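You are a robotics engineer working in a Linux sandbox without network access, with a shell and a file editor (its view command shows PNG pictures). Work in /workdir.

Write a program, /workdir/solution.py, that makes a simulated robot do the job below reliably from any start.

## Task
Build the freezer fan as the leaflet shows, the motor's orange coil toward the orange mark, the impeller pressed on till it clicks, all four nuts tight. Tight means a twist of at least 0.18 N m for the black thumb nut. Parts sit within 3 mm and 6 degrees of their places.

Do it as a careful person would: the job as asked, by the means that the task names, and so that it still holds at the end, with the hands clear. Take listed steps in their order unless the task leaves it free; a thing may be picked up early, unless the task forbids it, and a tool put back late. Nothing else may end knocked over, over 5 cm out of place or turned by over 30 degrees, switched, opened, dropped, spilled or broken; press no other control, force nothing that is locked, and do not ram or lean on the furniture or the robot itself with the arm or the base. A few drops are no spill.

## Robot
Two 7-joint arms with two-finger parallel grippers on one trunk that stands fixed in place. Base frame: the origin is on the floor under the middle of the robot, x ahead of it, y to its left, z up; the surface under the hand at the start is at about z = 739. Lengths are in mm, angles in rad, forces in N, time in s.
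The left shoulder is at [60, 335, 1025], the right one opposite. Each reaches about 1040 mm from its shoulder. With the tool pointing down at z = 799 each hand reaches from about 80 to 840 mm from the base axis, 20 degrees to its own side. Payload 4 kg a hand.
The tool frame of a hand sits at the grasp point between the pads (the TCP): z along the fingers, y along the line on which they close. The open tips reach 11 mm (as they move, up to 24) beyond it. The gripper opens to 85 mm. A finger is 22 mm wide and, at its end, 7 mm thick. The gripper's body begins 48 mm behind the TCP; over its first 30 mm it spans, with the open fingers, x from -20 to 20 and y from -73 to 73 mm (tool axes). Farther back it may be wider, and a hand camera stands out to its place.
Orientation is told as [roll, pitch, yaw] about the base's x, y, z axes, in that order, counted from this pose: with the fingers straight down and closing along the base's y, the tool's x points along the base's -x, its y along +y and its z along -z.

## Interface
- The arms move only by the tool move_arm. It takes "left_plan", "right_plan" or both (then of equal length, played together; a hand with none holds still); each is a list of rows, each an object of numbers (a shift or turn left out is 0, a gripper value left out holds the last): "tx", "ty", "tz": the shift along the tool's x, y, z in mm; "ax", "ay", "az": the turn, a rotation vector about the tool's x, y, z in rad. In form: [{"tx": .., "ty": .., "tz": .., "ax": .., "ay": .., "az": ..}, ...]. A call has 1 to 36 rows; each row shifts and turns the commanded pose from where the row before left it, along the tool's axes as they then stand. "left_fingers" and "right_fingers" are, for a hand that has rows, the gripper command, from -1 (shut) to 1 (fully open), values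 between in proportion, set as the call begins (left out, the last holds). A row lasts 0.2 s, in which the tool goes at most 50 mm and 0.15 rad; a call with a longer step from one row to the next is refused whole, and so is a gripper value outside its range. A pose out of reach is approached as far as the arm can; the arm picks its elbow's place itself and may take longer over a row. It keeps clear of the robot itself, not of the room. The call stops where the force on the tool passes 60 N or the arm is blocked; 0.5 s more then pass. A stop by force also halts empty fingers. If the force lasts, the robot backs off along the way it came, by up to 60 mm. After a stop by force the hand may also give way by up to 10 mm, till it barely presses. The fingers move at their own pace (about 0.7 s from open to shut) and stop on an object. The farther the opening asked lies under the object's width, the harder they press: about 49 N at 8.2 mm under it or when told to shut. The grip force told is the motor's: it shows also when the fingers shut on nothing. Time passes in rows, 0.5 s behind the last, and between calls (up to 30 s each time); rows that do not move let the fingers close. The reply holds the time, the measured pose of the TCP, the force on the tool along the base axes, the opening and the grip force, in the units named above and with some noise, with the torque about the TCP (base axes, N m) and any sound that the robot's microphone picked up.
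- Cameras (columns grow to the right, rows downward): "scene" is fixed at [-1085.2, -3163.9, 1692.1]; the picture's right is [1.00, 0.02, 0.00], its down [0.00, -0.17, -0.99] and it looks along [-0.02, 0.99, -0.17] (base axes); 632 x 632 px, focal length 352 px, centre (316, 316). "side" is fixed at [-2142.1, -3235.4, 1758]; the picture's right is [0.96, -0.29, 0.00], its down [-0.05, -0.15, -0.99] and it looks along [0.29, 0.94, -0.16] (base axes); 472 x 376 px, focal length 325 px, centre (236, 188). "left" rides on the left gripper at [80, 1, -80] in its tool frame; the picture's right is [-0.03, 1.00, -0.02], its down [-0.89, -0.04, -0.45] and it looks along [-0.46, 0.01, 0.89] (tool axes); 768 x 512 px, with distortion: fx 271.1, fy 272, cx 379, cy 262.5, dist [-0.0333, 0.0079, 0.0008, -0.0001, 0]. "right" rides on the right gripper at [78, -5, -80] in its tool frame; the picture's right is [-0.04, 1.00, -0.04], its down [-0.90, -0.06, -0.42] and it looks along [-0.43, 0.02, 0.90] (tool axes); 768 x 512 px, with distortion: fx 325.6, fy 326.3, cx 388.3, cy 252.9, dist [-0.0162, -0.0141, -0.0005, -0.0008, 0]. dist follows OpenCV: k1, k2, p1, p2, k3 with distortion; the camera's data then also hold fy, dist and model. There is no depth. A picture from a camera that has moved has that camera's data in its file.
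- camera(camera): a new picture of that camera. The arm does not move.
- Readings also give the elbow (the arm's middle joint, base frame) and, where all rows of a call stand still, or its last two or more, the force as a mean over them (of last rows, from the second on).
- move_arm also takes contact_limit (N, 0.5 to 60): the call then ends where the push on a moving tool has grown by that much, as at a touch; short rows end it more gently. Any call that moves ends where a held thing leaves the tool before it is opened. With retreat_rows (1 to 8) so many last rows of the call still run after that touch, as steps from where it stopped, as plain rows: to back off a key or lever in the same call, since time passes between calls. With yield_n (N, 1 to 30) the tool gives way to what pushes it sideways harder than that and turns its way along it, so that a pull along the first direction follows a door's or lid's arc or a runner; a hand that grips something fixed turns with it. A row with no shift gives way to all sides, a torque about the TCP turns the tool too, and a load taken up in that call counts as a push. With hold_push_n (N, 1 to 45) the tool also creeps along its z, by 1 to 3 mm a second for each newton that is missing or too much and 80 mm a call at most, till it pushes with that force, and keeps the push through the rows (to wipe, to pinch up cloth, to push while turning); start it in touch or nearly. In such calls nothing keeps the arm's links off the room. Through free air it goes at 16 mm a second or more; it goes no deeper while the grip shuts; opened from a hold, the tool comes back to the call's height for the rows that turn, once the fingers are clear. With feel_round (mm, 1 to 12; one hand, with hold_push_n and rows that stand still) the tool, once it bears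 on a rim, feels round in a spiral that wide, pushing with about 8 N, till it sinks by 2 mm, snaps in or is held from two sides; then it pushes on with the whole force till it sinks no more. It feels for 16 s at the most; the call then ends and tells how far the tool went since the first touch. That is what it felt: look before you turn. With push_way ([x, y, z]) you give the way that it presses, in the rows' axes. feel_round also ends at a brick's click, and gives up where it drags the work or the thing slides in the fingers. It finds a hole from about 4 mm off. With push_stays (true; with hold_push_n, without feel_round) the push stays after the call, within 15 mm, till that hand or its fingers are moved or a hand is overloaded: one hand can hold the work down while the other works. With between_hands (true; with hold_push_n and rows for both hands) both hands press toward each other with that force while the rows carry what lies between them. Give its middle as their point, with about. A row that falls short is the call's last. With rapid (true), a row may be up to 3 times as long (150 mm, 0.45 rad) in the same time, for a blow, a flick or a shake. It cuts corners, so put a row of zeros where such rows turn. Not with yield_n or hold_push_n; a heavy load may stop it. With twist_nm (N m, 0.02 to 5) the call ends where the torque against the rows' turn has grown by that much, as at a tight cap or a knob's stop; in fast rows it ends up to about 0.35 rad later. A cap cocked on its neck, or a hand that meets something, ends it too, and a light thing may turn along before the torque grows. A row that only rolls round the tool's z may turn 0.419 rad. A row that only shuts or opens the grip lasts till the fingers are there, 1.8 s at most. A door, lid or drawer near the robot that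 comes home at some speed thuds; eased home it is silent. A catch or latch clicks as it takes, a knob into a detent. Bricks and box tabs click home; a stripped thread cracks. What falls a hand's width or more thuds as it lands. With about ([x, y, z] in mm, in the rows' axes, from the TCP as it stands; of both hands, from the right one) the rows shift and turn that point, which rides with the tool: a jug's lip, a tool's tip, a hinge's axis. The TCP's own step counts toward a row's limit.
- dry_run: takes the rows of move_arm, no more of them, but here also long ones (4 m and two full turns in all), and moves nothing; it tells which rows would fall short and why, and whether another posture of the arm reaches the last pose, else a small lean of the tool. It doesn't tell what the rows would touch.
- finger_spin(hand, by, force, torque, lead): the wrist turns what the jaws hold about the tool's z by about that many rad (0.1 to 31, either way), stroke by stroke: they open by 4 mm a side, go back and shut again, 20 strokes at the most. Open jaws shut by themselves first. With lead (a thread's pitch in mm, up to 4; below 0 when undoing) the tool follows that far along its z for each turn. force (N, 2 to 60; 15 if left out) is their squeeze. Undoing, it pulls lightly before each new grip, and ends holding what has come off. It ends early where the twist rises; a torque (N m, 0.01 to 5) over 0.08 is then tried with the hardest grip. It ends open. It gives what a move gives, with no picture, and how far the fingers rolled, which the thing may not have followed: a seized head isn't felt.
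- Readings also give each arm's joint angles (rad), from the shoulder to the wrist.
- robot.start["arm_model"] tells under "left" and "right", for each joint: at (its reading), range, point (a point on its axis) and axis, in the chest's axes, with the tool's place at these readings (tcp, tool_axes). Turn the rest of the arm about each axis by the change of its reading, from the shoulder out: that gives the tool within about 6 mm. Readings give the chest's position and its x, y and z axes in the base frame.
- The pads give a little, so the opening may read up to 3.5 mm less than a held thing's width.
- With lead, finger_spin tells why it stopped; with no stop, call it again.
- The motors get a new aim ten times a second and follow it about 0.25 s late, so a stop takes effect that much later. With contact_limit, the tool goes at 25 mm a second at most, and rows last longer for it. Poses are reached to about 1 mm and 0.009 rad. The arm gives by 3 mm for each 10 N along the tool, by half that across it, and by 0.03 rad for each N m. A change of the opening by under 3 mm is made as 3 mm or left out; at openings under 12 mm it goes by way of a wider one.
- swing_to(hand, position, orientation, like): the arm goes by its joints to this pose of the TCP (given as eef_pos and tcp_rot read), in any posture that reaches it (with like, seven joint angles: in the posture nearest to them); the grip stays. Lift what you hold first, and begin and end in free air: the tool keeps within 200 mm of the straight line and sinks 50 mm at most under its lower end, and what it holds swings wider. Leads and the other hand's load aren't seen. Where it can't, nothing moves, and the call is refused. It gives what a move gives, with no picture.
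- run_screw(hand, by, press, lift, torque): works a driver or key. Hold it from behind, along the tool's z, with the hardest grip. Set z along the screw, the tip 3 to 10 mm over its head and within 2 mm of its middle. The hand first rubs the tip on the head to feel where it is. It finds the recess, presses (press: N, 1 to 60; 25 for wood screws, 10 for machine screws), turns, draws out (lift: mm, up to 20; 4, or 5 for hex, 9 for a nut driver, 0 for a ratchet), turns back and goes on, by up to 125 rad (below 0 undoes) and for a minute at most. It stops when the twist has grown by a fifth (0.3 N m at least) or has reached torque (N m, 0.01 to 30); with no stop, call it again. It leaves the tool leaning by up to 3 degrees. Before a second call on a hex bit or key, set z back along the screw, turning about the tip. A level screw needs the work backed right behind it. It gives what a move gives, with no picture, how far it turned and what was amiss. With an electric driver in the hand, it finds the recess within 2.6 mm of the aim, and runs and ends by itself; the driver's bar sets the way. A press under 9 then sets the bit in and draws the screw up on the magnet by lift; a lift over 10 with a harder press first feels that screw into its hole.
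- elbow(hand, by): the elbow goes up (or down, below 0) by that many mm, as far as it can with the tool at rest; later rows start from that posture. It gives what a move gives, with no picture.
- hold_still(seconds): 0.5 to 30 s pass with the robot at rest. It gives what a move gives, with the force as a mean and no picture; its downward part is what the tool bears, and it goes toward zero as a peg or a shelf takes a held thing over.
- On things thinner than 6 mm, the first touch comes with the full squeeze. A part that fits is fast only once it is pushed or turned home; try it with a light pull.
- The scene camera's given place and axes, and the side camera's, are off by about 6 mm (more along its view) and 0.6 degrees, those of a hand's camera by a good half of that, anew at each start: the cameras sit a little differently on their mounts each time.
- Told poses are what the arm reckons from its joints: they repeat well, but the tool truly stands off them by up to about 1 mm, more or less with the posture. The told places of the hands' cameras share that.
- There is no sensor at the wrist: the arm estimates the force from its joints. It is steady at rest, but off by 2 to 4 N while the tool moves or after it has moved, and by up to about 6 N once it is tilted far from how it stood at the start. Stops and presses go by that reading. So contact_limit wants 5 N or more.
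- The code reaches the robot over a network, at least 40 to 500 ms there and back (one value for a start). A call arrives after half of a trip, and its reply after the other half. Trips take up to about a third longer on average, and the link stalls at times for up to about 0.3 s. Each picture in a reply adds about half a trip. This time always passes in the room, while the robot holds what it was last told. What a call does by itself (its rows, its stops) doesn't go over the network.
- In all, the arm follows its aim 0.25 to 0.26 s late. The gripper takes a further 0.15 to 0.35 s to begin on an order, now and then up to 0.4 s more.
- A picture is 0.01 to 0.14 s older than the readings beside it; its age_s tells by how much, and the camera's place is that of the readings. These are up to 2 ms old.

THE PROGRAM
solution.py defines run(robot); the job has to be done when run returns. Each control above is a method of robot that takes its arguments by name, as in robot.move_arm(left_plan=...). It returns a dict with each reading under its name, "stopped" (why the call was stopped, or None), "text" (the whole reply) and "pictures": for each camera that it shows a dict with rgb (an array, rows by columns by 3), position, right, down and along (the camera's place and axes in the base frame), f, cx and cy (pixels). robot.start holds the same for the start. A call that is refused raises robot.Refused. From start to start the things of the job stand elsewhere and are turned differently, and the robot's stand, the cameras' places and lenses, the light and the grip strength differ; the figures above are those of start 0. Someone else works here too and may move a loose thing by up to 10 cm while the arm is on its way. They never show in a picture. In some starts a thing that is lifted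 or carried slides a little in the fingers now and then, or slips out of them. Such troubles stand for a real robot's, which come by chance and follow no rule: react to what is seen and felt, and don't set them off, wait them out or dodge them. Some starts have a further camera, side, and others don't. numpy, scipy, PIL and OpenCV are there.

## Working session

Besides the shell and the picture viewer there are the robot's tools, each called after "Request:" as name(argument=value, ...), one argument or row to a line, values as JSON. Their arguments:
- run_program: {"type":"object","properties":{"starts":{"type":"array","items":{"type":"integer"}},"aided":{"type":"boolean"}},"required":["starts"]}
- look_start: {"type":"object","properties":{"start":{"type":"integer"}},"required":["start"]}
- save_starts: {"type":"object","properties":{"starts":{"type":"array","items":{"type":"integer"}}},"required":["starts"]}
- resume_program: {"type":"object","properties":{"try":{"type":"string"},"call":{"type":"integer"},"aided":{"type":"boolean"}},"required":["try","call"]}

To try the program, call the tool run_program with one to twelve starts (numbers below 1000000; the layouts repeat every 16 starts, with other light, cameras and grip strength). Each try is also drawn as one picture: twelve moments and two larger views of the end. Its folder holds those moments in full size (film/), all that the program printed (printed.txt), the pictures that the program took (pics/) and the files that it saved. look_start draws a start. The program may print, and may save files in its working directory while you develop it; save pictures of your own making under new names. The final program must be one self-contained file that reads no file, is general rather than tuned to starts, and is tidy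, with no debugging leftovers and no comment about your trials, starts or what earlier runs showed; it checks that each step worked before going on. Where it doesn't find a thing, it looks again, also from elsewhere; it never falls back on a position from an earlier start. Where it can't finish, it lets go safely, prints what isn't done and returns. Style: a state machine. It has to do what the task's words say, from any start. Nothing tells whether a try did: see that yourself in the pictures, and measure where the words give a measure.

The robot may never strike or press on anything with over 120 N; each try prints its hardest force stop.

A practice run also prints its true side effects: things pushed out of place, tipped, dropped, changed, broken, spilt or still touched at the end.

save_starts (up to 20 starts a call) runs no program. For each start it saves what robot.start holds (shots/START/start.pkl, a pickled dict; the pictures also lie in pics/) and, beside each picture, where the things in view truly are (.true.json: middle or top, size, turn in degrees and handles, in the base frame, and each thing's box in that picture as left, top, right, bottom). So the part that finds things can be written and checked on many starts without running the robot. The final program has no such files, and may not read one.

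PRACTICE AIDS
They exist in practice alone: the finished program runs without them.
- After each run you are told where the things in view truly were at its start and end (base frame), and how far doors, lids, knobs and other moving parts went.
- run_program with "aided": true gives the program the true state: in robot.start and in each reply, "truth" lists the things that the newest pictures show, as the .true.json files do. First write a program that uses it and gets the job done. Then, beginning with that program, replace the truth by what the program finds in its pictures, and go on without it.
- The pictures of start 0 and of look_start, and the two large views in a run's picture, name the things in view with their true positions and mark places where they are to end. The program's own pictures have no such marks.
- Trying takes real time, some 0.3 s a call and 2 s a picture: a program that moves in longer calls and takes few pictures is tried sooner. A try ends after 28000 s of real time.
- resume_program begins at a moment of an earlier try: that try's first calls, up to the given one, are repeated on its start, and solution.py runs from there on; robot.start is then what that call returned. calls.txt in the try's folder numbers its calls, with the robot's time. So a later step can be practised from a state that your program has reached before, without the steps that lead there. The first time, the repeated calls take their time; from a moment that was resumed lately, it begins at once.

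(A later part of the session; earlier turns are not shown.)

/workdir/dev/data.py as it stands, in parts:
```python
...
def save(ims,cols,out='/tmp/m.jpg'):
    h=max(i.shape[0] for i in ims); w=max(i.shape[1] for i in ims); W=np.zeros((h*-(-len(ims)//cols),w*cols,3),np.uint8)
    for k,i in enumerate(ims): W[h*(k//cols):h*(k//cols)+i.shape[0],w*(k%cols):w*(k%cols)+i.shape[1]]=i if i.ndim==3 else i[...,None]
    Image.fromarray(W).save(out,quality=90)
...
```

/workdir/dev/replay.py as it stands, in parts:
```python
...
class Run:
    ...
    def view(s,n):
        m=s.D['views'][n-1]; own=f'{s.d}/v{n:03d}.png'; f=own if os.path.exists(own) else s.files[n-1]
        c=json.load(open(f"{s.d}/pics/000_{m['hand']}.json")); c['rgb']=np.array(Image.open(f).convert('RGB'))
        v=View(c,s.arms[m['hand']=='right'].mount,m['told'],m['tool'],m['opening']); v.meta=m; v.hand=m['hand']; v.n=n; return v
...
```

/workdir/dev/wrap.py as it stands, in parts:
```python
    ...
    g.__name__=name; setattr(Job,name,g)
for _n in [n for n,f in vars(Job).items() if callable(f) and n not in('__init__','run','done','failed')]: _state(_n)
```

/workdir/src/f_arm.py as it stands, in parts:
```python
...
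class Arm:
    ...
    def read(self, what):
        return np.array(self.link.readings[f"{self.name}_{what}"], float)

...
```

```bash
cd /workdir && cat src/e3_bench.py src/e4_find.py; cat dev/resume.py dev/replay.py dev/lg.sh dev/seg.sh
```

```text
# ------------------------------------------------------------------------------------------- bench

MAP = Grid(3.0)
BOARD = 9.0


def laid_flat(view, image, z):
    """A picture as a map of the level z, and the weight that each of its cells deserves."""
    points = MAP.points(z)
    weight = view.shows(points) * ((view.eye[2] - z) / norm(points - view.eye)) ** 6
    return sample(image, view.project(points)), weight.astype(np.float32)


def filled(outline):
    return cv2.fillConvexPoly(np.zeros(MAP.shape, np.uint8), np.rint(outline).astype(np.int32), 1) > 0


def hull(mask):
    return filled(cv2.convexHull(cv2.findNonZero(np.uint8(mask))))


def patches(mask, radius):
    """The pieces of a mask that a disc of that radius fits into."""
    labels, count = ndimage.label(cv2.morphologyEx(np.uint8(mask), cv2.MORPH_OPEN, disc(radius / MAP.cell)))
    return [labels == label for label in range(1, count + 1)]


def woodiness(views, level):
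    """A map of how warm the colour is: about 1 on the wood and 0 on grey things."""
    layers, weights = map(np.array, zip(*(laid_flat(view, -view.tint("grey"), level) for view in views)))
    for _ in range(6):
        warmth = (layers * weights).sum(0) / (weights.sum(0) + 1e-9)
        for layer, weight in zip(layers, weights):
            layer -= np.median((layer - warmth)[weight >= 0.2 * weight.max()])
    grey, wood = np.percentile(warmth[weights.sum(0) > 0.3], (12, 82))
    return np.where(weights.sum(0) > 0, (warmth - grey) / (wood - grey), 0)


def find_leaflet(points, wood, level):
    """The leaning sheet: its plane from the features on it, its ends from where its foot hides the wood."""
    points = points[(points[:, 2] > level + 20) & (points[:, 0] > 500)]
    if len(points) < 10:
        raise Setback("the leaflet was not seen")
    a, b, c = np.random.default_rng(0).choice(points, (3, 3000))
    normals = unit(np.cross(b - a, c - a))
    near = (np.abs(points @ normals.T - (a * normals).sum(1)) < 5) & (np.abs(np.abs(normals[:, 2]) - 0.55) < 0.25)
    sheet = points[near[:, near.sum(0).argmax()]]
    normal = np.linalg.svd(sheet - sheet.mean(0), full_matrices=False)[2][2]
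    normal *= np.sign(normal[2])
    along = unit(np.cross(Z, normal))
    upward = np.cross(normal, along)
    foot = pose_of(sheet.mean(0) - upward * (sheet[:, 2].mean() - level) / upward[2], np.c_[along, upward, normal])
    ends = []
    for side in (-1, 1):
        steps = side * np.arange(np.percentile(side * apply(inverse(foot), sheet)[:, 0], 90), 450, 3)
        bare = wood[MAP.index(apply(foot, steps[:, None] * X + 25 * Y))] > 0.75
        ends.append(steps[bare.argmax() if bare.any() else -1])
    width = ends[1] - ends[0]
    return Solid(foot @ pose_of((np.mean(ends), 0.37 * width, 0)), np.array([width / 2 + 10, 0.37 * width, 2]))


class Bench:
    """The bench top as maps, with the two boards that the parts lie on and the leaflet behind them."""

    def __init__(self, views, points, level):
        self.level = level
        wood = woodiness(views, level + BOARD / 2)
        self.leaflet = find_leaflet(points, wood, level)
        cells = MAP.points(level)
        beside, _, before = np.moveaxis(apply(inverse(self.leaflet.pose), cells), -1, 0)
        planks = hull(sum(patch for patch in patches(wood > 0.65, 12) if patch[cells[..., 0] > 450].any()))
        self.top = planks & ((before > 2) | (np.abs(beside) > self.leaflet.half[0]))
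        self.front = cells[..., 0][self.top & (np.abs(cells[..., 1] - 400) < 50)].min()
        greys = patches(ndimage.binary_fill_holes(self.top & (wood < 0.45)), 90)
        self.boards = np.zeros(MAP.shape, bool)
        for patch in sorted(greys, key=lambda patch: norm(cells[patch].mean(0)[:2]))[:2]:
            self.boards |= filled(cv2.boxPoints(cv2.minAreaRect(cv2.findNonZero(np.uint8(patch)))))

    @property
    def floor(self):
        return np.float32(self.level + BOARD * self.boards)

    @cached_property
    def leaflet_cloud(self):
        return self.leaflet.cloud(2.0)


# ----------------------------------------------------------------------------------- finding parts

CONTRASTS = {"white": 0.2, "black": 0.22, "green": 0.12, "orange": 0.4, "grey": 0.15, "wiry": 0.12}


def best_views(views, point, count=6):
    """The views that show a point largest and most from above."""
    showing = [view for view in views if view.shows(point)]
    return sorted(showing, key=lambda view: norm(view.eye - point) ** 3 / (view.eye - point)[2] ** 2)[:count]


def topside(part):
    """Points under the coloured surface that is seen from above."""
    probes = apply(part.pose, part.model.probes)
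    cover = part.crossed(part.middle + (0.01, 0.01, 2000), probes, part.model.painted)
    return probes[cover < np.percentile(cover, 3) + 2]


def background(values, known, reach):
    """The median around each cell; unknown cells count as high and low in turn, which leaves it unbiased."""
    levels = np.where(known, np.clip(128 + 60 * (values - (usual := np.median(values[known]))), 0, 255),
                      255 * (np.indices(values.shape).sum(0) % 2))
    return usual + (cv2.medianBlur(np.uint8(levels), 2 * reach + 1) - 127.5) / 60


def hunches(model, rest, views, floor, region):
    """Spots of the floor where something of the model's size and colour stands out, the clearest first."""
    face = topside(Part(model, model.lying(rest, 0.0, np.zeros(3))))
    size = norm(face[:, :2]).max() / MAP.cell
    total, weights = np.zeros((2, *MAP.shape), np.float32)
    for view in views:
        tint, weight = laid_flat(view, view.tint(model.colour), floor + face[:, 2].mean())
        total += weight * np.clip(tint - background(tint, weight > 0, int(2 * size) + 5), 0, 0.7)
        weights += weight
    reach = int(size) + 4
    ring_of = np.rint(norm(np.indices((2 * reach + 1,) * 2).T - reach)).astype(int)
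    rings = np.rint(norm(face[:, :2]) / MAP.cell).astype(int)
    kernel = blur(np.bincount(rings, minlength=2 * reach)[ring_of] / np.bincount(ring_of.ravel())[ring_of] / len(rings), 1.0)
    match = cv2.filter2D(region * total / (weights + 0.15), -1, kernel - 0.7 * kernel.mean())
    peaks = (match > 0.03) & (match >= cv2.dilate(match, disc(2 + size / 4)))
    return MAP.points(floor)[peaks][np.argsort(-match[peaks])]


def best_match(parts, shifts, views):
    """Of a part in several turns about the vertical, each shifted in several ways, the one whose edges match best."""
    above = parts[0].middle + (0.01, 0.01, 2000)
    open_rows = np.flatnonzero(parts[0].crossed(above, parts[0].outline(above, 1.2)[0]) < 12)
    chosen = np.random.default_rng(0).permutation(open_rows)[:140]
    score, shifts = np.zeros((len(parts), len(shifts))), np.float32(shifts)
    for view in views:
        points, along = (np.concatenate([rows[chosen] for rows in both]) for both in zip(*(part.outline(view.eye) for part in parts)))
        pixels, gains = view.project(points), view.gains(points)
        u, v = unit(np.einsum("nij,nj->ni", gains, along)).T
        wanted = np.float32(np.c_[v * v - u * u, -2 * u * v] * view.shows(points)[:, None])
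        grain = sample(view.grain, np.float32(pixels[:, None]) + shifts @ np.float32(gains.transpose(0, 2, 1)))
        score += (grain[..., 0] * wanted[:, :1] + grain[..., 1] * wanted[:, 1:]).reshape(len(parts), len(chosen), -1).sum(1)
    best, shift = np.unravel_index(np.argmax(score), score.shape)
    return Part(parts[0].model, pose_of(shifts[shift]) @ parts[best].pose)


def lay_near(model, rest, spot, views, floor):
    """The part on one of its faces near a spot, on one of the floor's levels there."""
    step, count = 2 + model.radius / 80, int(3 + model.radius / 14)
    across = np.arange(-count, count + 1) * step
    under = floor[MAP.index(spot + polar(0.6 * model.radius, np.arange(8) * TAU / 8))] - spot[2]
    parts = [Part(model, model.lying(rest, yaw, spot)) for yaw in np.arange(0, model.sector(rest), 1.8 * step / model.radius)]
    return best_match(parts, list(itertools.product(across, across, np.unique(np.round([0, *under])))), views)


def refit(part, views, others=(), leeway=LOOSE):
    """The best of several fits that start around the part's pose, and its support."""
    shifts = [np.zeros(3), *polar(3.5, np.arange(6) * TAU / 6), *polar(7, (np.arange(6) + 0.5) * TAU / 6)]
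    fits = [fit(Part(part.model, pose_of(shift) @ part.pose), views, leeway, others) for shift in shifts]
    best = fit(max(fits, key=lambda each: support(each, views, others)), views, leeway, others, widest=1.5)
    return best, support(best, views, others)


def levelled(part, views, others):
    """The part set level, unless the pictures clearly show that it is tilted."""
    about = pose_of(part.middle)
    axis = part.pose[:3, 2] * np.sign(part.pose[2, 2])
    level = fit(part.moved(about @ pose_of(rotation=turn(swing(axis, Z))) @ inverse(about)), views, LEVEL, others, widest=1.5)
    return level if part.upright and support(level, views, others) > support(part, views, others) - 0.04 else part


def in_hand(load, view, others):
    """The load, in the tool's frame, as the picture shows it between the pads: it may have slid or swung there."""
    pinch = view.tool @ pose_of(Z * (tip_reach(view.opening) - 5))

    def tried(x, z, swung, leeway):
        start = pinch @ nudge((x, 0, z, 0, swung, 0)) @ inverse(pinch) @ view.tool @ load.pose
        part = fit(Part(load.model, start), [view], leeway, others, pinch)
        return support(part, [view], others), part

    slips = itertools.product((-4, 0, 4), (0, 4, 8), (-0.15, 0, 0.15))
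    score, kept = tried(0, 0, 0, HELD)
    rival, slipped = max((tried(*slip, SLIPPED) for slip in slips), key=lambda pair: pair[0])
    apart = norm(view.project(kept.outline(view.eye)[0]) - view.project(slipped.outline(view.eye)[0]))
    clearly = rival > score + 0.08 and apart[slipped.visible(view, others)].mean() > 2
    return (slipped if clearly else kept).moved(inverse(view.tool))


def contrast(part, views, others=()):
    """By how much the part has more of its colour than what lies around it, in units of the least that is usual."""
    probes, gaps = topside(part), []
    for view in views:
        hidden = part.crossed(view.eye, probes, part.model.plain) + sum(other.crossed(view.eye, probes) for other in others)
        inside = probes[view.shows(probes) & (hidden < 3)]
        around = part.middle + polar(part.model.radius + 5, np.arange(24) * TAU / 24) @ view.pose[:3, :3].T
        if len(inside) > 3 and (shown := view.shows(around)).sum() > 5:
            tint = view.tint(part.model.colour)
            gaps.append(sample(tint, view.project(inside)[None]).mean() - np.median(sample(tint, view.project(around[shown])[None])))
    return float(np.median(gaps)) / CONTRASTS[part.model.colour] if gaps else 0.0


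def likelihood(part, views, others):
    """The part's support, less a little if it does not stand the usual way up."""
    return support(part, views, others) - (0.0 if part.upright else part.model.doubt)


def overlap(part, other):
    """Whether two parts would be in each other's way."""
    if norm(part.middle - other.middle) > part.model.radius + other.model.radius:
        return False
    return (other.model.distance(apply(inverse(other.pose), part.cloud[::5])) < 0.1).mean() > 0.12 or \
        (part.model.distance(apply(inverse(part.pose), other.cloud[::5])) < -2.5).sum() > 3


def sightings(model, rests, views, floor, region, others, count=1):
    """Up to so many parts of a kind that the pictures show in a region, the surest first."""
    found = []
    for rest in rests:
        for spot in hunches(model, rest, views, floor, region)[:3 + 2 * count]:
            if near := best_views(views, spot):
                part = fit(lay_near(model, rest, spot, near, floor), near, RESTING, others)
                found.append((likelihood(part, near, others) * min(1.0, contrast(part, near, others)), part))
    kept = []
    for score, part in sorted(found, key=lambda pair: -pair[0]):
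        if score > 0.33 and len(kept) < count and not any(overlap(part, other) for other in [*others, *kept]):
            kept.append(part)
    return kept


def run(robot):
    def when(rc): return next(float(l.split()[1]) for l in open(f'/workdir/runs/{rc[0]}/calls.txt') if l.split()[0]==str(rc[1]))
    RUN,CALL=min(POINTS,key=lambda rc:abs(when(rc)-robot.start['time_s']))
    D=_pk.load(open(f'/workdir/runs/{RUN}/state.pkl','rb'))
    j=Job.__new__(Job); j.link=Link(robot); j.arms=[]
    for a in D['arms']:
        arm=Arm.__new__(Arm); vars(arm).update(a); arm.mount=Mount(a['mount']); arm.link=j.link; arm.aim=arm.pose; arm.strained=0; j.arms.append(arm)
    bench=Bench.__new__(Bench); vars(bench).update(D['bench']); bench.leaflet=Solid(**bench.leaflet)
    b=dict(D['states'])[CALL]; _D.n=CALL
    S=j.scene=Scene(bench,Part(plate_model().sized(b['scale']),b['plate']))
    S.loose=[Part(S.models[k],p) for k,p in b['loose']]
    for k,p in b['fitted'].items(): S.record(STEPS[k],Part(S.models[STEPS[k].kind],b['plate']@p))
    j.chance=np.random.default_rng(0); j.carry=j.part=j.step=None; j.setbacks=0; j.clicked=b['clicked']; j.tight=[STEPS[k] for k in b['tight']]
    j.survey=j.choose; _D.job=j
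    if 'experiment' in globals(): experiment(j)
    else: j.run()
# rebuilds scene, arms and views of a logged run
exec(open('/workdir/dev/data.py').read())
class FakeLink:
    readings={}
class Run:
    def __init__(s,d):
        s.d=d if '/' in d else glob.glob(f'/workdir/runs/{d}')[0]; s.D=D=pickle.load(open(s.d+'/state.pkl','rb'))
        s.bench=Bench.__new__(Bench); vars(s.bench).update(D['bench'] or {})
        if D['bench']: s.bench.leaflet=Solid(**s.bench.leaflet)
        s.arms=[]
        for a in D['arms']:
            arm=Arm.__new__(Arm); vars(arm).update(a); arm.mount=Mount(a['mount']); arm.link=FakeLink(); arm.aim=arm.home; s.arms.append(arm)
        s.files=[f for f in sorted(glob.glob(s.d+'/pics/*.png')) if not os.path.basename(f).startswith('000')]
        s.truth=D['truth']; s.states=D['states']
    def scene(s,b=None):
        b=b or s.states[0][1]
        S=Scene(s.bench,Part(plate_model().sized(b['scale']),b['plate']))
        if hasattr(s,'models'): S.models=s.models
        s.models=S.models
        S.loose=[Part(S.models[k],p) for k,p in b['loose']]
        for k,p in b['fitted'].items(): S.record(STEPS[k],Part(S.models[STEPS[k].kind],b['plate']@p))
        S.load=b['load'] and Part(S.models[b['load'][0]],b['load'][1])
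        return S
    def view(s,n):
        m=s.D['views'][n-1]; own=f'{s.d}/v{n:03d}.png'; f=own if os.path.exists(own) else s.files[n-1]
        c=json.load(open(f"{s.d}/pics/000_{m['hand']}.json")); c['rgb']=np.array(Image.open(f).convert('RGB'))
        v=View(c,s.arms[m['hand']=='right'].mount,m['told'],m['tool'],m['opening']); v.meta=m; v.hand=m['hand']; v.n=n; return v
    def at(s,n): return s.scene(s.D['views'][n-1]['scene'])
def ps(p): return f'{p[:3,3].round(1)} y{np.degrees(yaw_of(p)):.1f} t{np.degrees(tilt_of(p)):.1f}'
def cs(c): return c and f'{c.arm.name[0]} {c.cost:.1f} {"" if c.to_seat else "VIA "}w{c.width:.0f} lean {np.degrees([lean_of(c.tool_at(c.origin)),lean_of(c.tool_at(c.target))]).round()}' or 'NONE'
#!/bin/bash
# short log: lg.sh run [pattern]
grep -v " move_a \| swing_ \|^      \|== choose\|== plan" /workdir/runs/$1/log.txt | grep -E "${2:-.}" | sed -E 's/ +/ /g; s/\[ /[/g; s/ \]/]/g; s/\. /.0 /g' | cut -c1-${3:-170}
#!/bin/bash
# seg.sh run firstcall lastcall [width] : full log between two calls
awk -v a=$2 -v b=$3 '/^\[/{n=substr($1,2)+0} n>=a&&n<=b' /workdir/runs/$1/log.txt | grep -v "== choose\|== plan" | sed -E "s/ +/ /g; s/\[ /[/g; s/ \]/]/g; s/move_a //; s/\{'plan': /{/; s/'contact_limit'/cl/; s/'fingers'/f/; s/stopped in row/row/; s/, / /g; s/ \([0-9.]+s\)$//; s/'push_way': \[[^]]*\]//; s/ \((left|right) hand\)//; s/ sim [0-9].*//" | cut -c1-${4:-210}
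```

```bash
cd /workdir && sed -i "s/n not in('__init__','run','done','failed')/n not in('__init__','run','done','failed','next_nut')/" dev/wrap.py && cat dev/data.py && ls runs | tail -12 && dev/lg.sh 017_start164 '>>>|== |heard|take_stock' 200 | tail -70
```

```text
import glob,json,pickle,os,time,sys
from PIL import Image
exec(compile(''.join(open(f).read() for f in sorted(glob.glob('/workdir/src/*.py'))),'SRC','exec'))
np.set_printoptions(precision=2,suppress=True,linewidth=200)
KEYS={'plate':'base plate','cushion':'cushion','fan motor':'motor','ring':'drip ring','impeller':'impeller','spacer':'spacer','shroud':'shroud','fan guard':'guard','nut':'nut'}
def kind(t):
    for k,v in KEYS.items():
        if t['name'].endswith(k): return v
def load(d):
    META,T=pickle.load(open(f'{d}/meta.pkl','rb'))
    fs=[f for f in sorted(glob.glob(f'{d}/pics/*.png')) if not os.path.basename(f).startswith('000')]
    V=[]; MT={'left':Mount(),'right':Mount()}
    for m,f in zip(META,fs):
        assert m['hand'] in f
        c=json.load(open(f[:-4]+'.json')); c['rgb']=np.array(Image.open(f).convert('RGB'))
        v=View(c,MT[m['hand']],m['pose'],m['tool'],m['opening']); v.meta=m; v.tag=m['tag']; v.hand=m['hand']; v.file=f; V.append(v)
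    return V,T
FULL=[d for d in sorted(glob.glob('/workdir/runs/01[12]_start*')) if len(glob.glob(d+'/pics/*.png'))>60]
def save(ims,cols,out='/tmp/m.jpg'):
    h=max(i.shape[0] for i in ims); w=max(i.shape[1] for i in ims); W=np.zeros((h*-(-len(ims)//cols),w*cols,3),np.uint8)
    for k,i in enumerate(ims): W[h*(k//cols):h*(k//cols)+i.shape[0],w*(k%cols):w*(k%cols)+i.shape[1]]=i if i.ndim==3 else i[...,None]
    Image.fromarray(W).save(out,quality=90)
MK={m.name:m for m in (f() for f in(plate_model,cushion_model,motor_model,ring_model,impeller_model,spacer_model,shroud_model,guard_model,nut_model))}
def true_part(t,scale):
    k=kind(t); m=MK[k].sized(scale); ya=np.radians(t['yaw']+(6 if k=='impeller' else 0)); c=np.array(t['centre'],float)
    if t['tilt']>45: 
        R=turn(Z*ya)@turn(Y*PI/2); return Part(m,pose_of(c-R@(Z*m.cloud[:,2].max()/2),R))
    p=pose_of((*c[:2],c[2]-m.cloud[:,2].max()/2),turn(Z*ya))
    return Part(m,p@pose_of((0,8.5*scale*(k=='motor'),0)))
def overlay(part,v,others=(),size=300,text=''):
    P=part.outline(v.eye)[0][part.visible(v,others)]; uv=v.project(P)
    if len(uv)<8: return np.zeros((size,size,3),np.uint8)
    _,_,o,c=edge_terms(part,v,others,5); W=(np.minimum(2.5*c,1)*np.exp(-.5*o**2)).max(1)
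    c=(uv.min(0)+uv.max(0))/2;k=size*.8/np.ptp(uv,axis=0).max();M=np.array([[k,0,size/2-k*c[0]],[0,k,size/2-k*c[1]]])
    im=cv2.warpAffine((255*(v.rgb/255)**.75).astype(np.uint8),M,(size,size),flags=cv2.INTER_CUBIC)
    for p,w in zip((uv-c)*k+size/2,W): cv2.circle(im,tuple(np.round(p).astype(int)),1,(0,255,0) if w>.5 else (255,0,255),-1)
    cv2.putText(im,text,(3,12),0,.45,(255,255,0),1)
    return im
015_start175
016_start163
017_start160
017_start164
017_start165
017_start167
017_start168
017_start169
017_start170
017_start171
017_start172
017_start174
[214 p82] == inspect sim 557.9 real 728 cpu 100 mem 483
[222 p85] == pick sim 583.2 real 753 cpu 106 mem 483
[227 p86] == set_down sim 601.3 real 763 cpu 107 mem 483
[232 p87] == inspect sim 614.0 real 776 cpu 107 mem 483
[239 p90] == pick sim 627.1 real 789 cpu 109 mem 483
[245 p91] == bring sim 643.9 real 810 cpu 110 mem 483
[249 p93] == insert sim 652.9 real 824 cpu 110 mem 483
[255 p95] == check sim 668.0 real 843 cpu 111 mem 483
[260 p97] >>> spacer fitted
[260 p97] == inspect sim 679.0 real 851 cpu 112 mem 483
[266 p100] == pick sim 692.9 real 863 cpu 114 mem 483
[271 p101] == bring sim 707.6 real 872 cpu 114 mem 483
[275 p103] == insert sim 716.4 real 884 cpu 115 mem 483
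[281 p105] == check sim 731.8 real 903 cpu 115 mem 483
[286 p107] >>> spacer fitted
[286 p107] == inspect sim 744.5 real 914 cpu 116 mem 483
[293 p110] == pick sim 765.0 real 932 cpu 118 mem 483
[298 p111] == bring sim 780.2 real 941 cpu 118 mem 483
[302 p113] == insert sim 788.6 real 954 cpu 119 mem 483
[308 p115] == check sim 803.8 real 975 cpu 120 mem 483
[313 p117] >>> spacer fitted
[313 p117] == inspect sim 814.8 real 984 cpu 121 mem 483
[319 p120] == pick sim 829.5 real 996 cpu 122 mem 483
[324 p121] == bring sim 844.0 real 1005 cpu 123 mem 483
[328 p123] == insert sim 853.2 real 1016 cpu 124 mem 483
[334 p125] == check sim 868.9 real 1039 cpu 125 mem 483
[339 p127] >>> spacer fitted
[339 p127] == inspect sim 883.5 real 1049 cpu 126 mem 483
[346 p130] == pick sim 906.0 real 1070 cpu 130 mem 483
[351 p131] == bring sim 922.5 real 1081 cpu 130 mem 483
[355 p133] == insert sim 930.9 real 1093 cpu 132 mem 483
[361 p135] == check sim 945.9 real 1119 cpu 134 mem 483
[366 p137] >>> shroud fitted
[366 p137] == inspect sim 953.9 real 1131 cpu 137 mem 483
[373 p140] == pick sim 979.7 real 1153 cpu 144 mem 483
[378 p141] == bring sim 999.4 real 1165 cpu 144 mem 483
[379 p141] >>> bring: the right arm stopped on its way: stopped in row 9 (right hand): the held thing left the tool; the commanded pose is now the measured one
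[379 p141] == recover sim 1001.9 real 1167 cpu 144 mem 483
[385 p144] == search_near sim 1017.6 real 1179 cpu 145 mem 483
[395 p149] take_stock: 
[395 p149] == inspect sim 1039.5 real 1196 cpu 146 mem 483
[401 p152] == pick sim 1053.9 real 1209 cpu 149 mem 483
[406 p153] == bring sim 1067.5 real 1218 cpu 149 mem 483
[409 p154] >>> bring: the right arm stopped on its way: stopped in row 4 (right hand): the held thing left the tool; the commanded pose is now the measured one
[409 p154] == recover sim 1076.3 real 1229 cpu 150 mem 483
[415 p157] == search_near sim 1092.0 real 1245 cpu 155 mem 483
[425 p162] take_stock: 
[425 p162] == search sim 1119.8 real 1273 cpu 163 mem 483
[464 p180] take_stock: 
[464 p180] >>> search: no guard was found
[464 p180] == recover sim 1192.5 real 1327 cpu 167 mem 483
[470 p183] == search sim 1212.4 real 1345 cpu 172 mem 483
[509 p201] take_stock: 
[509 p201] >>> search: no guard was found
[509 p201] == recover sim 1281.8 real 1394 cpu 177 mem 483
[515 p204] == search sim 1302.1 real 1411 cpu 182 mem 483
[554 p222] take_stock: 
[554 p222] >>> search: no guard was found
[554 p222] == recover sim 1370.9 real 1464 cpu 187 mem 483
[560 p225] == search sim 1390.7 real 1480 cpu 192 mem 483
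[599 p243] take_stock: 
[599 p243] >>> search: no guard was found
[599 p243] == recover sim 1460.5 real 1529 cpu 196 mem 483
[605 p246] == search sim 1480.1 real 1546 cpu 201 mem 483
[644 p264] take_stock: 
[644 p264] >>> search: no guard was found
[644 p264] == recover sim 1549.0 real 1603 cpu 206 mem 483
[650 p267] == retire sim 1568.7 real 1622 cpu 210 mem 483
[652 p267] == report sim 1580.7 real 1629 cpu 211 mem 483
[652 p267] >>> Not done: 1 x guard not fitted, 4 x nut not fitted, 4 x nut not tight
```

```bash
cd /workdir && cat src/d_parts.py src/e2_fit.py
```

```text
# ------------------------------------------------------------------------------------------- parts

ROUND = 24
STUDS = corners_of(62, 62)
DIAGONALS = PI / 4 + np.arange(4) * PI / 2
PLATE_TOP, STUD_TOP, SHAFT_TOP = 6.9, 114.1, 67.0
MARK = (0, -66)


@dataclass(eq=False)
class Model:
    """A kind of part, with z up from its foot. All parts of a kit share one scale, which is measured."""
    name: str
    colour: str
    painted: list  # the solids that have that colour
    plain: list  # its other solids
    edges: list
    pinches: list  # where it can be gripped: middle, closing axis, width and reluctance
    fold: int = ROUND  # so many turns about z leave it alike
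    two_sided: bool = False
    rests: tuple = ()  # turns onto the other faces that it can lie on
    doubt: float = 0.06  # by so much such a face has to fit better than the usual one
    scale: float = 1.0

    def sized(self, scale):
        by = scale / self.scale
        return replace(self, scale=scale, painted=[solid.sized(by) for solid in self.painted],
                       plain=[solid.sized(by) for solid in self.plain],
                       edges=[rows * (by, by, by, 1, 1, 1, by) for rows in self.edges],
                       pinches=[(np.multiply(at, by), axis, width * by, cost) for at, axis, width, cost in self.pinches])

    @property
    def solids(self):
        return self.painted + self.plain

    def distance(self, points):
        return np.min([solid.distance(points) for solid in self.solids], 0)

    @cached_property
    def rows(self):
        return np.vstack(self.edges)

    @cached_property
    def cloud(self):
        return np.vstack([solid.cloud(2.0) for solid in self.solids])

    @cached_property
    def probes(self):
        """Points a little under the coloured surface."""
        points = np.vstack([solid.grown(-1.8).cloud(3.0) for solid in self.painted])
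        return np.random.default_rng(0).permutation(points)[:300]

    @cached_property
    def turns(self):
        """All the moves that leave it alike."""
        flips = [pose_of(), pose_of(2 * self.middle, turn(X * PI))][:1 + self.two_sided]
        return np.array([flip @ spun(TAU * k / self.fold) for flip in flips for k in range(self.fold)])

    @cached_property
    def radius(self):
        return norm(self.cloud - self.middle).max()

    @cached_property
    def middle(self):
        """The middle of what has the colour."""
        first = self.painted[0].pose[:3, 3]
        return np.array([*first[:2], (self.probes[:, 2].min() + self.probes[:, 2].max()) / 2])

    @property
    def faces(self):
        return np.zeros(3), *self.rests

    def sector(self, rest):
        """The turn about the vertical after which it lies alike on that face."""
        return TAU / self.fold if abs(turn(rest)[2, 2]) > 0.9 else TAU / (1 + self.two_sided)

    def lying(self, rest, yaw, spot):
        """Its pose on one of its faces, with its middle over a spot of the ground."""
        rotation = turn(Z * yaw) @ turn(rest)
        return pose_of(spot - (*(rotation @ self.middle)[:2], (self.cloud @ rotation[2]).min()), rotation)


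def plate_model():
    ribs = [(1.5, 12.6, (33, 0)), (1.5, 12.6, (-33, 0)), (15.6, 1.5, (0, 27.1)), (15.6, 1.5, (0, -27.1))]
    return Model("base plate", "grey", [block(79, 79, 2.5, PLATE_TOP)],
                 [*(tube(3, PLATE_TOP, STUD_TOP, at) for at in STUDS), *(block(x, y, PLATE_TOP, 10, at) for x, y, at in ribs)],
                 [frame(79, 79, PLATE_TOP, step=4), frame(20, 8, PLATE_TOP, MARK),
                  *(rod(2.85, PLATE_TOP, STUD_TOP - 1, at, 4) for at in STUDS),
                  *(circle(2.1, STUD_TOP, at, 8) for at in STUDS)],
                 [((0, 0, 10.2), Y, 57.2, 0.0), ((0, 0, 10.2), X, 69, 0.2),
                  *(((*at, 106), axis, 5.8, 5.0) for at in STUDS for axis in (X, Y))], fold=4)


def cushion_model():
    walls = [((0, side * 22.2, 10), Y, 5, 0.0) for side in (1, -1)] + [((side * 28.2, 0, 10), X, 5, 0.3) for side in (1, -1)]
    return Model("cushion", "green", [block(30.8, 24.8, 0, 4), block(30.8, 24.8, 4, 10, hole=(26, 20))],
                 [block(30.8, 24.8, 10, 14, hole=(28.5, 22.5))],
                 [frame(30.8, 24.8, 0.5), frame(30.8, 24.8, 14), frame(26.2, 20.2, 10), frame(25.7, 19.7, 4.3),
                  *(rod(0, 0, 14, at) for at in corners_of(30.7, 24.7))],
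                 walls + [((x, 0, 5), Y, 49.6, 4.0) for x in (0, 14)],
                 fold=2, rests=(Y * PI, Y * PI / 2), doubt=0.18)


def motor_model():
    coil = line([(-11.6, -31.8, 12.4), (11.6, -31.8, 12.4), (11.6, -31.8, 27.9), (-11.6, -31.8, 27.9)], True, radius=4.1)
    return Model("motor", "orange", [block(15.2, 8.2, 8.8, 31.5, (0, -27.2))],
                 [block(24.9, 18.9, 0, 31.8), tube(11, 31.8, 37), tube(3, 37, SHAFT_TOP)],
                 [frame(24.9, 18.9, 0), frame(24.9, 18.9, 31.8), *(rod(0, 0, 31.8, at) for at in corners_of(24.9, 18.9)),
                  circle(11, 36), rod(3, 40, SHAFT_TOP - 1), circle(1.9, SHAFT_TOP, count=8), coil],
                 [((0, 0, 23), X, 50, 0.0), ((0, -8.5, 20), Y, 55, 3.0)], fold=1, rests=(Y * PI / 2, -Y * PI / 2, -X * PI / 2))


def ring_model():
    return Model("drip ring", "orange", [tube(14.9, 0, 10, bore=4)], [],
                 [circle(14.9, 0.3), circle(14.9, 9.8), circle(3.5, 0.4, count=16), circle(3.5, 9.6, count=16), rod(14.9, 0, 10)],
                 [((0, 0, z), X, 30, 0.0) for z in (5, 6.5)] + [((8, 0, 5), Z, 10, 1.0)], two_sided=True, rests=(Y * PI / 2,))


def impeller_model():
    blade = np.array([(13.2, 4.3, 18.6), (27.3, 13.0, 18.5), (40.6, 21.9, 18.7), (48.5, 19.1, 18.7), (51.4, 8.5, 13.6),
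                      (51.9, -4.0, 7.9), (49.8, -14.9, 2.8), (41.4, -20.1, 2.8), (26.0, -14.4, 2.9), (12.2, -6.4, 2.9)])
    places = [spun(TAU * k / 5) for k in range(5)]
    vanes = [Solid(place @ pose_of((x, 0, 10.4), turn(X * pitch)), np.array([length, width, 0.8]))
             for place in places for x, length, width, pitch in ((20, 7, 12, 0.68), (33, 6, 18, 0.44), (45, 6, 20, 0.39))]
    return Model("impeller", "white", [tube(14, 0, 28.6), *vanes], [],
                 [circle(13.6, 28.2, count=48), rod(14, 20, 27.6), *(line(apply(place, blade)) for place in places)],
                 [((0, 0, z), X, 28, 0.0) for z in (25, 26)], fold=5)


def spacer_model():
    return Model("spacer", "white", [tube(9.8, 0, 50, bore=4.4)], [],
                 [circle(9.85, 0.2, count=24), circle(9.85, 49.8, count=24), circle(3.5, 1.4, count=16),
                  circle(3.5, 48.6, count=16), rod(10, 0, 50)],
                 [((0, 0, z), X, 19.6, 0.0) for z in (25, 36, 44)] + [((3, 0, 25), Z, 50, 1.0)],
                 two_sided=True, rests=(Y * PI / 2,))


def shroud_model():
    bosses = [rows for at in STUDS for rows in (circle(8.9, 0, at, 20), circle(8.9, 36.8, at, 20), rod(8.9, 0, 36.8, at),
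                                                circle(3.75, 35.4, at, 16))]
    return Model("shroud", "black", [tube(59.8, 0, 36.8, bore=55.8), *(tube(8.9, 0, 36.8, at, 4.4) for at in STUDS)],
                 [block(10.5, 2.7, 0, 28.4, polar(69.5, angle), angle) for angle in DIAGONALS],
                 [*(circle(size, z, count=80) for size in (56, 59.8) for z in (0, 36.8)), *bosses],
                 [((57.8, 0, 31), X, 4.8, 0.0)], fold=4)


def guard_model():
    eyes = [rows for at in STUDS for rows in (circle(8.45, 2.9, at, 24), circle(3.55, 2.9, at, 20))]
    return Model("guard", "wiry", [tube(58, 0, 0.1)],
                 [tube(11.6, 0, 16), *(tube(8.8, 0, 2.9, at, 3.7) for at in STUDS),
                  *(tube(size + 0.3, 3.2, 5, bore=size - 0.3) for size in (24, 36, 48, 59.3))],
                 [*(circle(size, 4.5, count=round(size / 2), radius=1.25) for size in (23.9, 36, 48, 59.3)), *eyes,
                  *(line(polar(np.array([15, 77]), angle, 1.2), step=5, radius=1.25) for angle in DIAGONALS),
                  circle(10.6, 15.2), rod(11.3, 2, 14)],
                 [((0, 0, 11.3), polar(1.0, k * PI / 6), 23.4, 0.0) for k in range(3)], fold=4)


def nut_model():
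    return Model("nut", "black", [tube(13.3, 3.5, 14.9, bore=3.2)], [tube(8, 0, 3.5, bore=3.2)],
                 [circle(13.7, 4.2), circle(13.6, 14.8), rod(14.1, 4, 14.9), circle(3.05, 15, count=24),
                  circle(3.05, 0, count=24), circle(8, 0, count=20)],
                 [((0, 0, 9.2), X, 26.4, 0.0), ((0, 0, 7.4), Z, 14.9, 1.0)], rests=(Y * PI / 2, Y * PI))


@dataclass(eq=False)
class Part:
    model: Model
    pose: np.ndarray

    @property
    def middle(self):
        return apply(self.pose, self.model.middle)

    @property
    def cloud(self):
        return apply(self.pose, self.model.cloud)

    @property
    def upright(self):
        return tilt_of(self.pose) < 0.3 or self.model.two_sided and tilt_of(self.pose) > PI - 0.3

    def moved(self, change):
        return Part(self.model, change @ self.pose)

    def crossed(self, eye, points, solids=None):
        """How much of it lies on the way from the eye to each point."""
        back, total = inverse(self.pose), np.zeros(len(points))
        eye, points = apply(back, eye), apply(back, points)
        near = norm(np.cross(unit(points - eye), self.model.middle - eye)) < self.model.radius
        if near.any():
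            total[near] = sum(solid.crossed(eye, points[near]) for solid in (self.model.solids if solids is None else solids))
        return total

    def outline(self, eye, outset=1.0):
        """Points of its edges as seen from the eye, and their directions."""
        rows = self.model.rows
        points, along = apply(self.pose, rows[:, :3]), rows[:, 3:6] @ self.pose[:3, :3].T
        return points + outset * rows[:, 6:] * unit(np.cross(along, points - eye)), along

    def visible(self, view, others=()):
        points = self.outline(view.eye, 1.07)[0]
        hidden = sum(part.crossed(view.eye, points) for part in (self, *others))
        return view.shows(points) & (hidden < 1.2)


def joined(parts):
    """One model of several parts that move as one."""
    solids = [replace(solid, pose=part.pose @ solid.pose) for part in parts for solid in part.model.solids]
    edges = [np.c_[apply(part.pose, rows[:, :3]), rows[:, 3:6] @ part.pose[:3, :3].T, rows[:, 6]]
             for part in parts for rows in part.model.edges]
    return Model("fan", "grey", solids[:1], solids[1:], edges, [])


# ------------------------------------------------------------------------------- fitting by edges

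# Leeways: by how much a pose may be off, as shifts along and turns about three axes.
LOOSE = (6, 6, 6, 0.1, 0.1, 0.15)
RESTING = (6, 6, 1.5, 0.05, 0.05, 0.15)
LEVEL = (3, 3, 1.5, 0.002, 0.002, 0.1)
SLID = (3, 3, 0.3, 0.002, 0.002, 0.03)
HELD = (0.6, 1, 0.4, 0.005, 0.015, 0.02)
SLIPPED = (3, 1, 5, 0.02, 0.2, 0.05)


def edge_terms(part, view, others, span):
    """The part's visible edge points, the pixels by which each moves per mm, and the picture's edges near each."""
    seen = part.visible(view, others)
    if seen.sum() < 8:
        return None
    points, along = (rows[seen] for rows in part.outline(view.eye))
    pixels, gains = view.project(points), view.gains(points)
    normals = unit(np.einsum("nij,nj->ni", gains, along))[:, ::-1] * (1, -1)
    offsets, clear = view.edges_across(pixels, normals, span)
    best = np.argsort(-clear, axis=1)[:, :5]
    return (points, np.einsum("ni,nij->nj", normals, gains),
            np.take_along_axis(offsets, best, 1), np.take_along_axis(clear, best, 1))


def levers(points, gains, axes):
    """Pixels per shift along and per turn about the given axes."""
    local = gains @ axes[:3, :3]
    return np.hstack([local, np.cross(apply(inverse(axes), points), local)])


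def nudge(numbers):
    return pose_of(numbers[:3], turn(numbers[3:6]))


def agree(effects, offsets, clear, leeway, gone, spreads):
    """The change of some numbers that lays edge points on edges, each point choosing softly among those near it."""
    step, stiffness = np.zeros(len(leeway)), 1 / np.square(leeway)
    for spread in spreads:
        weights = clear * np.exp(-0.5 * ((offsets - (effects @ step)[:, None]) / spread) ** 2)
        total = weights.sum(1)
        aim, trust = (weights * offsets).sum(1) / (total + 1e-9), 0.3 * total / (total + 0.15)
        step = np.linalg.solve((effects.T * trust) @ effects + np.diag(stiffness), (effects.T * trust) @ aim - stiffness * gone)
    return step


def narrowing(widest):
    return np.geomspace(widest, 0.8, 18).reshape(3, 6)


def support(part, views, others=()):
    """The share of the part's visible edges that the pictures bear out."""
    terms = [term for view in views if (term := edge_terms(part, view, others, 5))]
    hits = [np.minimum(2.5 * clear, 1) * np.exp(-0.5 * offsets ** 2) for _, _, offsets, clear in terms]
    return float(np.concatenate(hits).max(1).mean()) if hits else 0.0


def fit(part, views, leeway, others=(), axes=None, widest=3.0):
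    """The part, moved onto its edges in the pictures; leeway is the likely shift and turn along the axes."""
    axes, gone = pose_of(part.middle) if axes is None else axes, np.zeros(6)
    for spreads in narrowing(widest):
        terms = [term for view in views if (term := edge_terms(part, view, others, round(2 * spreads[0]) + 3))]
        if not terms:
            break
        points, gains, offsets, clear = map(np.concatenate, zip(*terms))
        step = agree(levers(points, gains, axes), offsets, clear, leeway, gone, spreads)
        part, gone = Part(part.model, axes @ nudge(step) @ inverse(axes) @ part.pose), gone + step
    return part


def fit_with_mounts(parts, views, others=()):
    """The parts, fitted together with their common scale and with the errors of the cameras' mounts."""
    mounts = list(dict.fromkeys(view.mount for view in views))
    leeway = np.concatenate([LOOSE] * len(parts) + [(0.6, 0.6, 1.0, 0.002, 0.002, 0.002)] * len(mounts) + [[0.03]])
    gone = np.zeros(len(leeway))
    for spreads in narrowing(2.0):
        terms = []
        for (number, part), view in itertools.product(enumerate(parts), views):
            if term := edge_terms(part, view, [*others, *parts[:number], *parts[number + 1:]], 7):
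                points, gains, offsets, clear = term
                effects = np.zeros((len(points), len(parts) + len(mounts), 6))
                effects[:, number] = levers(points, gains, part.pose)
                effects[:, len(parts) + mounts.index(view.mount)] = -levers(points, gains, view.pose)
                growth = ((points - part.pose[:3, 3]) * gains).sum(1)
                terms.append((np.c_[effects.reshape(len(points), -1), growth], offsets, clear))
        step = agree(*map(np.concatenate, zip(*terms)), leeway, gone, spreads)
        changes, gone = [nudge(numbers) for numbers in step[:-1].reshape(-1, 6)], gone + step
        for mount, change in zip(mounts, changes[len(parts):]):
            mount.error = mount.error @ change
        parts = [Part(part.model.sized(part.model.scale * (1 + step[-1])), part.pose @ change)
                 for part, change in zip(parts, changes)]
    return parts
```

```bash
cd /workdir && dev/seg.sh 017_start164 373 425 260; cat > /tmp/a.py <<'E'
exec(open('/workdir/dev/replay.py').read())
R=Run('017_start164')
save([R.view(n).rgb for n in (154,155,158,160)],2)
E
python /tmp/a.py
```

```text
[373 p140] identify: guard [727.1 -282. 757.2] y64.3 t0.1 moved 0.4 s=0.65 TRUTH d=[0.1 -2. -0.3] y-116.0 t0
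[373 p140] plan_carry: right cost 0.40 seat True w21.9 load [0. 0. 30.43] lean [0.06 0.2] to [571. -59.9 834.4] y-99.8 t0.2
[373 p140] == pick
[374 p140] 992.2 r {22 f: -0.25} [728.0 -281.4 808.9] [0.0 -0.002 -3.068] F [-0.5 -0.7 -1.0] Mz -0.17 w 32.4 0.1
[376 p141] 994.3 r {2} [727.9 -281.4 808.7] [0.0 -0.002 -3.068] F [-0.4 -0.6 -1.0] Mz -0.17 w 32.4 0.1
[377 p141] 996.8 r {8 cl: 7.0} [727.2 -281.8 787.2] [0.0 -0.002 -3.068] F [0.1 -0.5 1.2] Mz -0.15 w 32.4 0.1
[378 p141] 999.4 r {5 f: -0.7} [727.3 -281.7 787.3] [0.009 0.0 -3.068] F [-0.8 -1.1 0.9] Mz -0.15 w 22.0 48.8
[378 p141] == bring
[379 p141] 1001.9 r {22} [689.8 -228.0 900.0] [0.007 -0.001 -3.011] F [-0.9 -0.7 -0.6] Mz 0.02 w 12.4 0.0 heard: thud | row 9: the held thing left the tool; the commanded pose is now the measured one
[379 p141] >>> bring: the right arm stopped on its way: row 9: the held thing left the tool; the commanded pose is now the measured one
[379 p141] == recover
[380 p141] 1004.5 r {8 f: 1.0} [560.9 -62.1 902.3] [-0.002 0.0 -3.038] F [-0.7 -1.1 -0.4] Mz -0.04 w 85.2 0.1
[382 p142] 1009.7 r {18 f: 1.0} [555.0 -75.4 899.7] [0.211 -0.042 -1.066] F [0.6 -0.8 0.3] Mz -0.04 w 85.2 0.1
[384 p143] 1017.6 r {31 f: 1.0} [548.0 -56.6 899.3] [-0.218 -0.038 1.712] F [-0.4 -0.9 0.6] Mz -0.12 w 85.2 0.1
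[385 p144] track: True [571.2 -59.9 747.3] y-99.8 t0.2 s=0.63 TRUTH d=[0.3 -0.8 -0.1] y-100.0 t0
[385 p144] == search_near
[386 p144] 1021.6 r {9 f: 1.0} [693.7 -251.7 952.0] [0.002 0.002 1.745] F [-1.1 0.0 -1.2] Mz -0.12 w 85.2 0.0
[388 p145] 1026.8 r {18 f: 1.0} [684.2 -181.3 947.3] [0.22 -0.005 -2.482] F [-0.4 -0.3 1.2] Mz 0.0 w 85.2 0.1
[390 p146] 1031.7 r {16 f: 1.0} [633.1 -225.7 944.1] [0.176 -0.124 -0.66] F [-0.7 0.0 0.5] Mz -0.02 w 85.2 0.0
[392 p147] 1034.6 r {5 f: 1.0} [696.6 -245.8 952.1] [0.047 0.216 -0.717] F [-1.4 -0.2 -1.0] Mz 0.01 w 85.2 0.0
[394 p148] 1039.5 r {16 f: 1.0} [711.3 -258.8 949.1] [-0.199 0.096 -2.699] F [-1.6 -0.7 0.5] Mz -0.17 w 85.2 0.1
[395 p149] take_stock: 
 nut [648.6 -438.8 757.3] y0.9 t0.8 TRUTH d=[-0.5 -1.9 0.3] y-78.0 t0
 nut [547.3 -369.4 757.2] y-0.3 t0.7 TRUTH d=[-0.8 -1.3 0.1] y-109.0 t0
 nut [752. -466.1 757.2] y-0.2 t1.3 TRUTH d=[-0. -2.3 0.2] y91.0 t0
 nut [509.2 -398.9 757.5] y-0.4 t1.1 TRUTH d=[0. -1.8 0.5] y-176.0 t0
 guard [711. -254.2 757.2] y67.7 t0.2 TRUTH d=[0. -2.1 -0.3] y-112.0 t0
[395 p149] == inspect
[396 p149] 1043.5 r {5 f: 1.0} [702.9 -259.2 858.8] [0.0 0.006 -2.625] F [-1.4 -0.4 0.1] Mz 0.04 w 85.2 0.0
[398 p150] 1047.5 r {12 f: 1.0} [670.5 -277.0 847.7] [0.436 0.103 -1.485] F [-1.1 -0.8 0.4] Mz 0.17 w 85.2 0.1
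[400 p151] 1053.9 r {24 f: 1.0} [693.6 -263.1 856.0] [-0.199 -0.107 2.025] F [-2.0 -1.8 0.5] Mz 0.18 w 85.2 0.1
[401 p152] identify: guard [711.1 -254.1 757.2] y67.8 t0.0 moved 0.1 s=0.69 TRUTH d=[0.1 -2. -0.3] y-112.0 t0
[401 p152] plan_carry: right cost 0.39 seat True w21.9 load [0. 0. 30.43] lean [0.05 0.17] to [571.4 -59.7 835.] y-99.8 t0.2
[401 p152] == pick
[402 p152] 1060.4 r {13 f: -0.25} [711.1 -254.2 808.6] [0.002 -0.004 -3.005] F [-1.0 -1.5 -1.0] Mz 0.0 w 31.6 0.0
[404 p153] 1062.5 r {2} [711.0 -254.2 808.5] [0.002 -0.004 -3.005] F [-0.9 -1.6 -1.1] Mz 0.0 w 31.6 0.1
[405 p153] 1065.0 r {8 cl: 7.0} [710.9 -253.7 787.4] [0.002 -0.004 -3.005] F [-1.1 -0.7 0.2] Mz 0.05 w 31.6 0.0
[406 p153] 1067.5 r {5 f: -0.7} [710.9 -253.7 787.6] [0.002 -0.004 -3.005] F [-1.6 -0.5 0.8] Mz 0.03 w 22.0 47.9
[406 p153] == bring
[407 p153] 1072.7 r {21} [571.4 -59.1 914.3] [0.0 -0.001 -2.792] F [-0.9 -0.9 -1.4] Mz -0.11 w 22.0 47.2
[408 p154] track: True [571. -60. 747.3] y-99.8 t0.1 s=0.53 TRUTH d=[0.1 -0.9 -0.1] y-100.0 t0
[408 p154] in_hand: shift [0.02 0.4 0.52] turn [-0.03 0.06 0.22] s=0.72 TRUTH d=[0.8 -1.4 0.2] y-100.0 t0
[408 p154] line_up: off [0.59 0.49 48.67]
[409 p154] 1076.3 r {4} [571.5 -59.3 894.8] [0.0 0.0 -2.785] F [-1.7 -0.8 -0.6] Mz 0.21 w 12.4 0.0 row 4: the held thing left the tool; the commanded pose is now the measured one
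[409 p154] >>> bring: the right arm stopped on its way: row 4: the held thing left the tool; the commanded pose is now the measured one
[409 p154] == recover
[410 p154] 1078.4 r {3 f: 1.0} [562.7 -65.2 902.6] [0.002 0.0 -2.648] F [-2.1 0.9 -0.3] Mz -0.05 w 85.2 0.0
[412 p155] 1083.3 r {16 f: 1.0} [547.8 -56.8 900.6] [-0.215 -0.044 1.711] F [-0.7 -0.5 0.8] Mz 0.08 w 85.2 0.1
[414 p156] 1092.0 r {35 f: 1.0} [581.1 -39.4 901.1] [-0.215 -0.042 -0.204] F [-1.1 -0.1 -0.5] Mz -0.08 w 85.2 0.1
[415 p157] track: True [571.3 -60.1 747.5] y-99.7 t0.3 s=0.49 TRUTH d=[0.5 -0.9 0.] y-100.0 t0
[415 p157] == search_near
[416 p157] 1099.0 r {4 f: 1.0} [548.6 -52.0 951.2] [-0.003 -0.003 -0.307] F [-1.2 -0.2 -1.0] Mz -0.02 w 85.2 0.0
[418 p158] 1107.7 r {35 f: 1.0} [611.3 -95.6 945.8] [0.206 -0.075 1.599] F [-0.8 0.1 -1.3] Mz -0.01 w 85.2 0.0
[420 p159] 1112.5 r {16 f: 1.0} [595.0 -15.5 946.2] [0.218 -0.042 -2.946] F [-0.5 0.1 0.0] Mz -0.07 w 85.2 0.1
[422 p160] 1115.3 r {6 f: 1.0} [594.3 -66.8 952.3] [0.004 -0.002 2.856] F [-0.4 -0.3 -0.1] Mz 0.02 w 85.2 0.0
[424 p161] 1119.8 r {14 f: 1.0} [527.7 -93.8 943.6] [-0.187 -0.119 1.327] F [-1.4 0.4 0.5] Mz -0.04 w 85.2 0.1
[425 p162] seated: guard False off [0.8 -1. 1.7] y-0.8 t3.5 s=0.25 TRUTH d=[-0.4 -2. -18.7] y-98.0 t0
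[425 p162] take_stock: 
 nut [648.6 -438.8 757.3] y0.9 t0.8 TRUTH d=[-0.5 -1.9 0.3] y-78.0 t0
 nut [547.3 -369.4 757.2] y-0.3 t0.7 TRUTH d=[-0.8 -1.3 0.1] y-109.0 t0
 nut [752. -466.1 757.2] y-0.2 t1.3 TRUTH d=[-0. -2.3 0.2] y91.0 t0
 nut [509.2 -398.9 757.5] y-0.4 t1.1 TRUTH d=[0. -1.8 0.5] y-176.0 t0
[425 p162] == search
```

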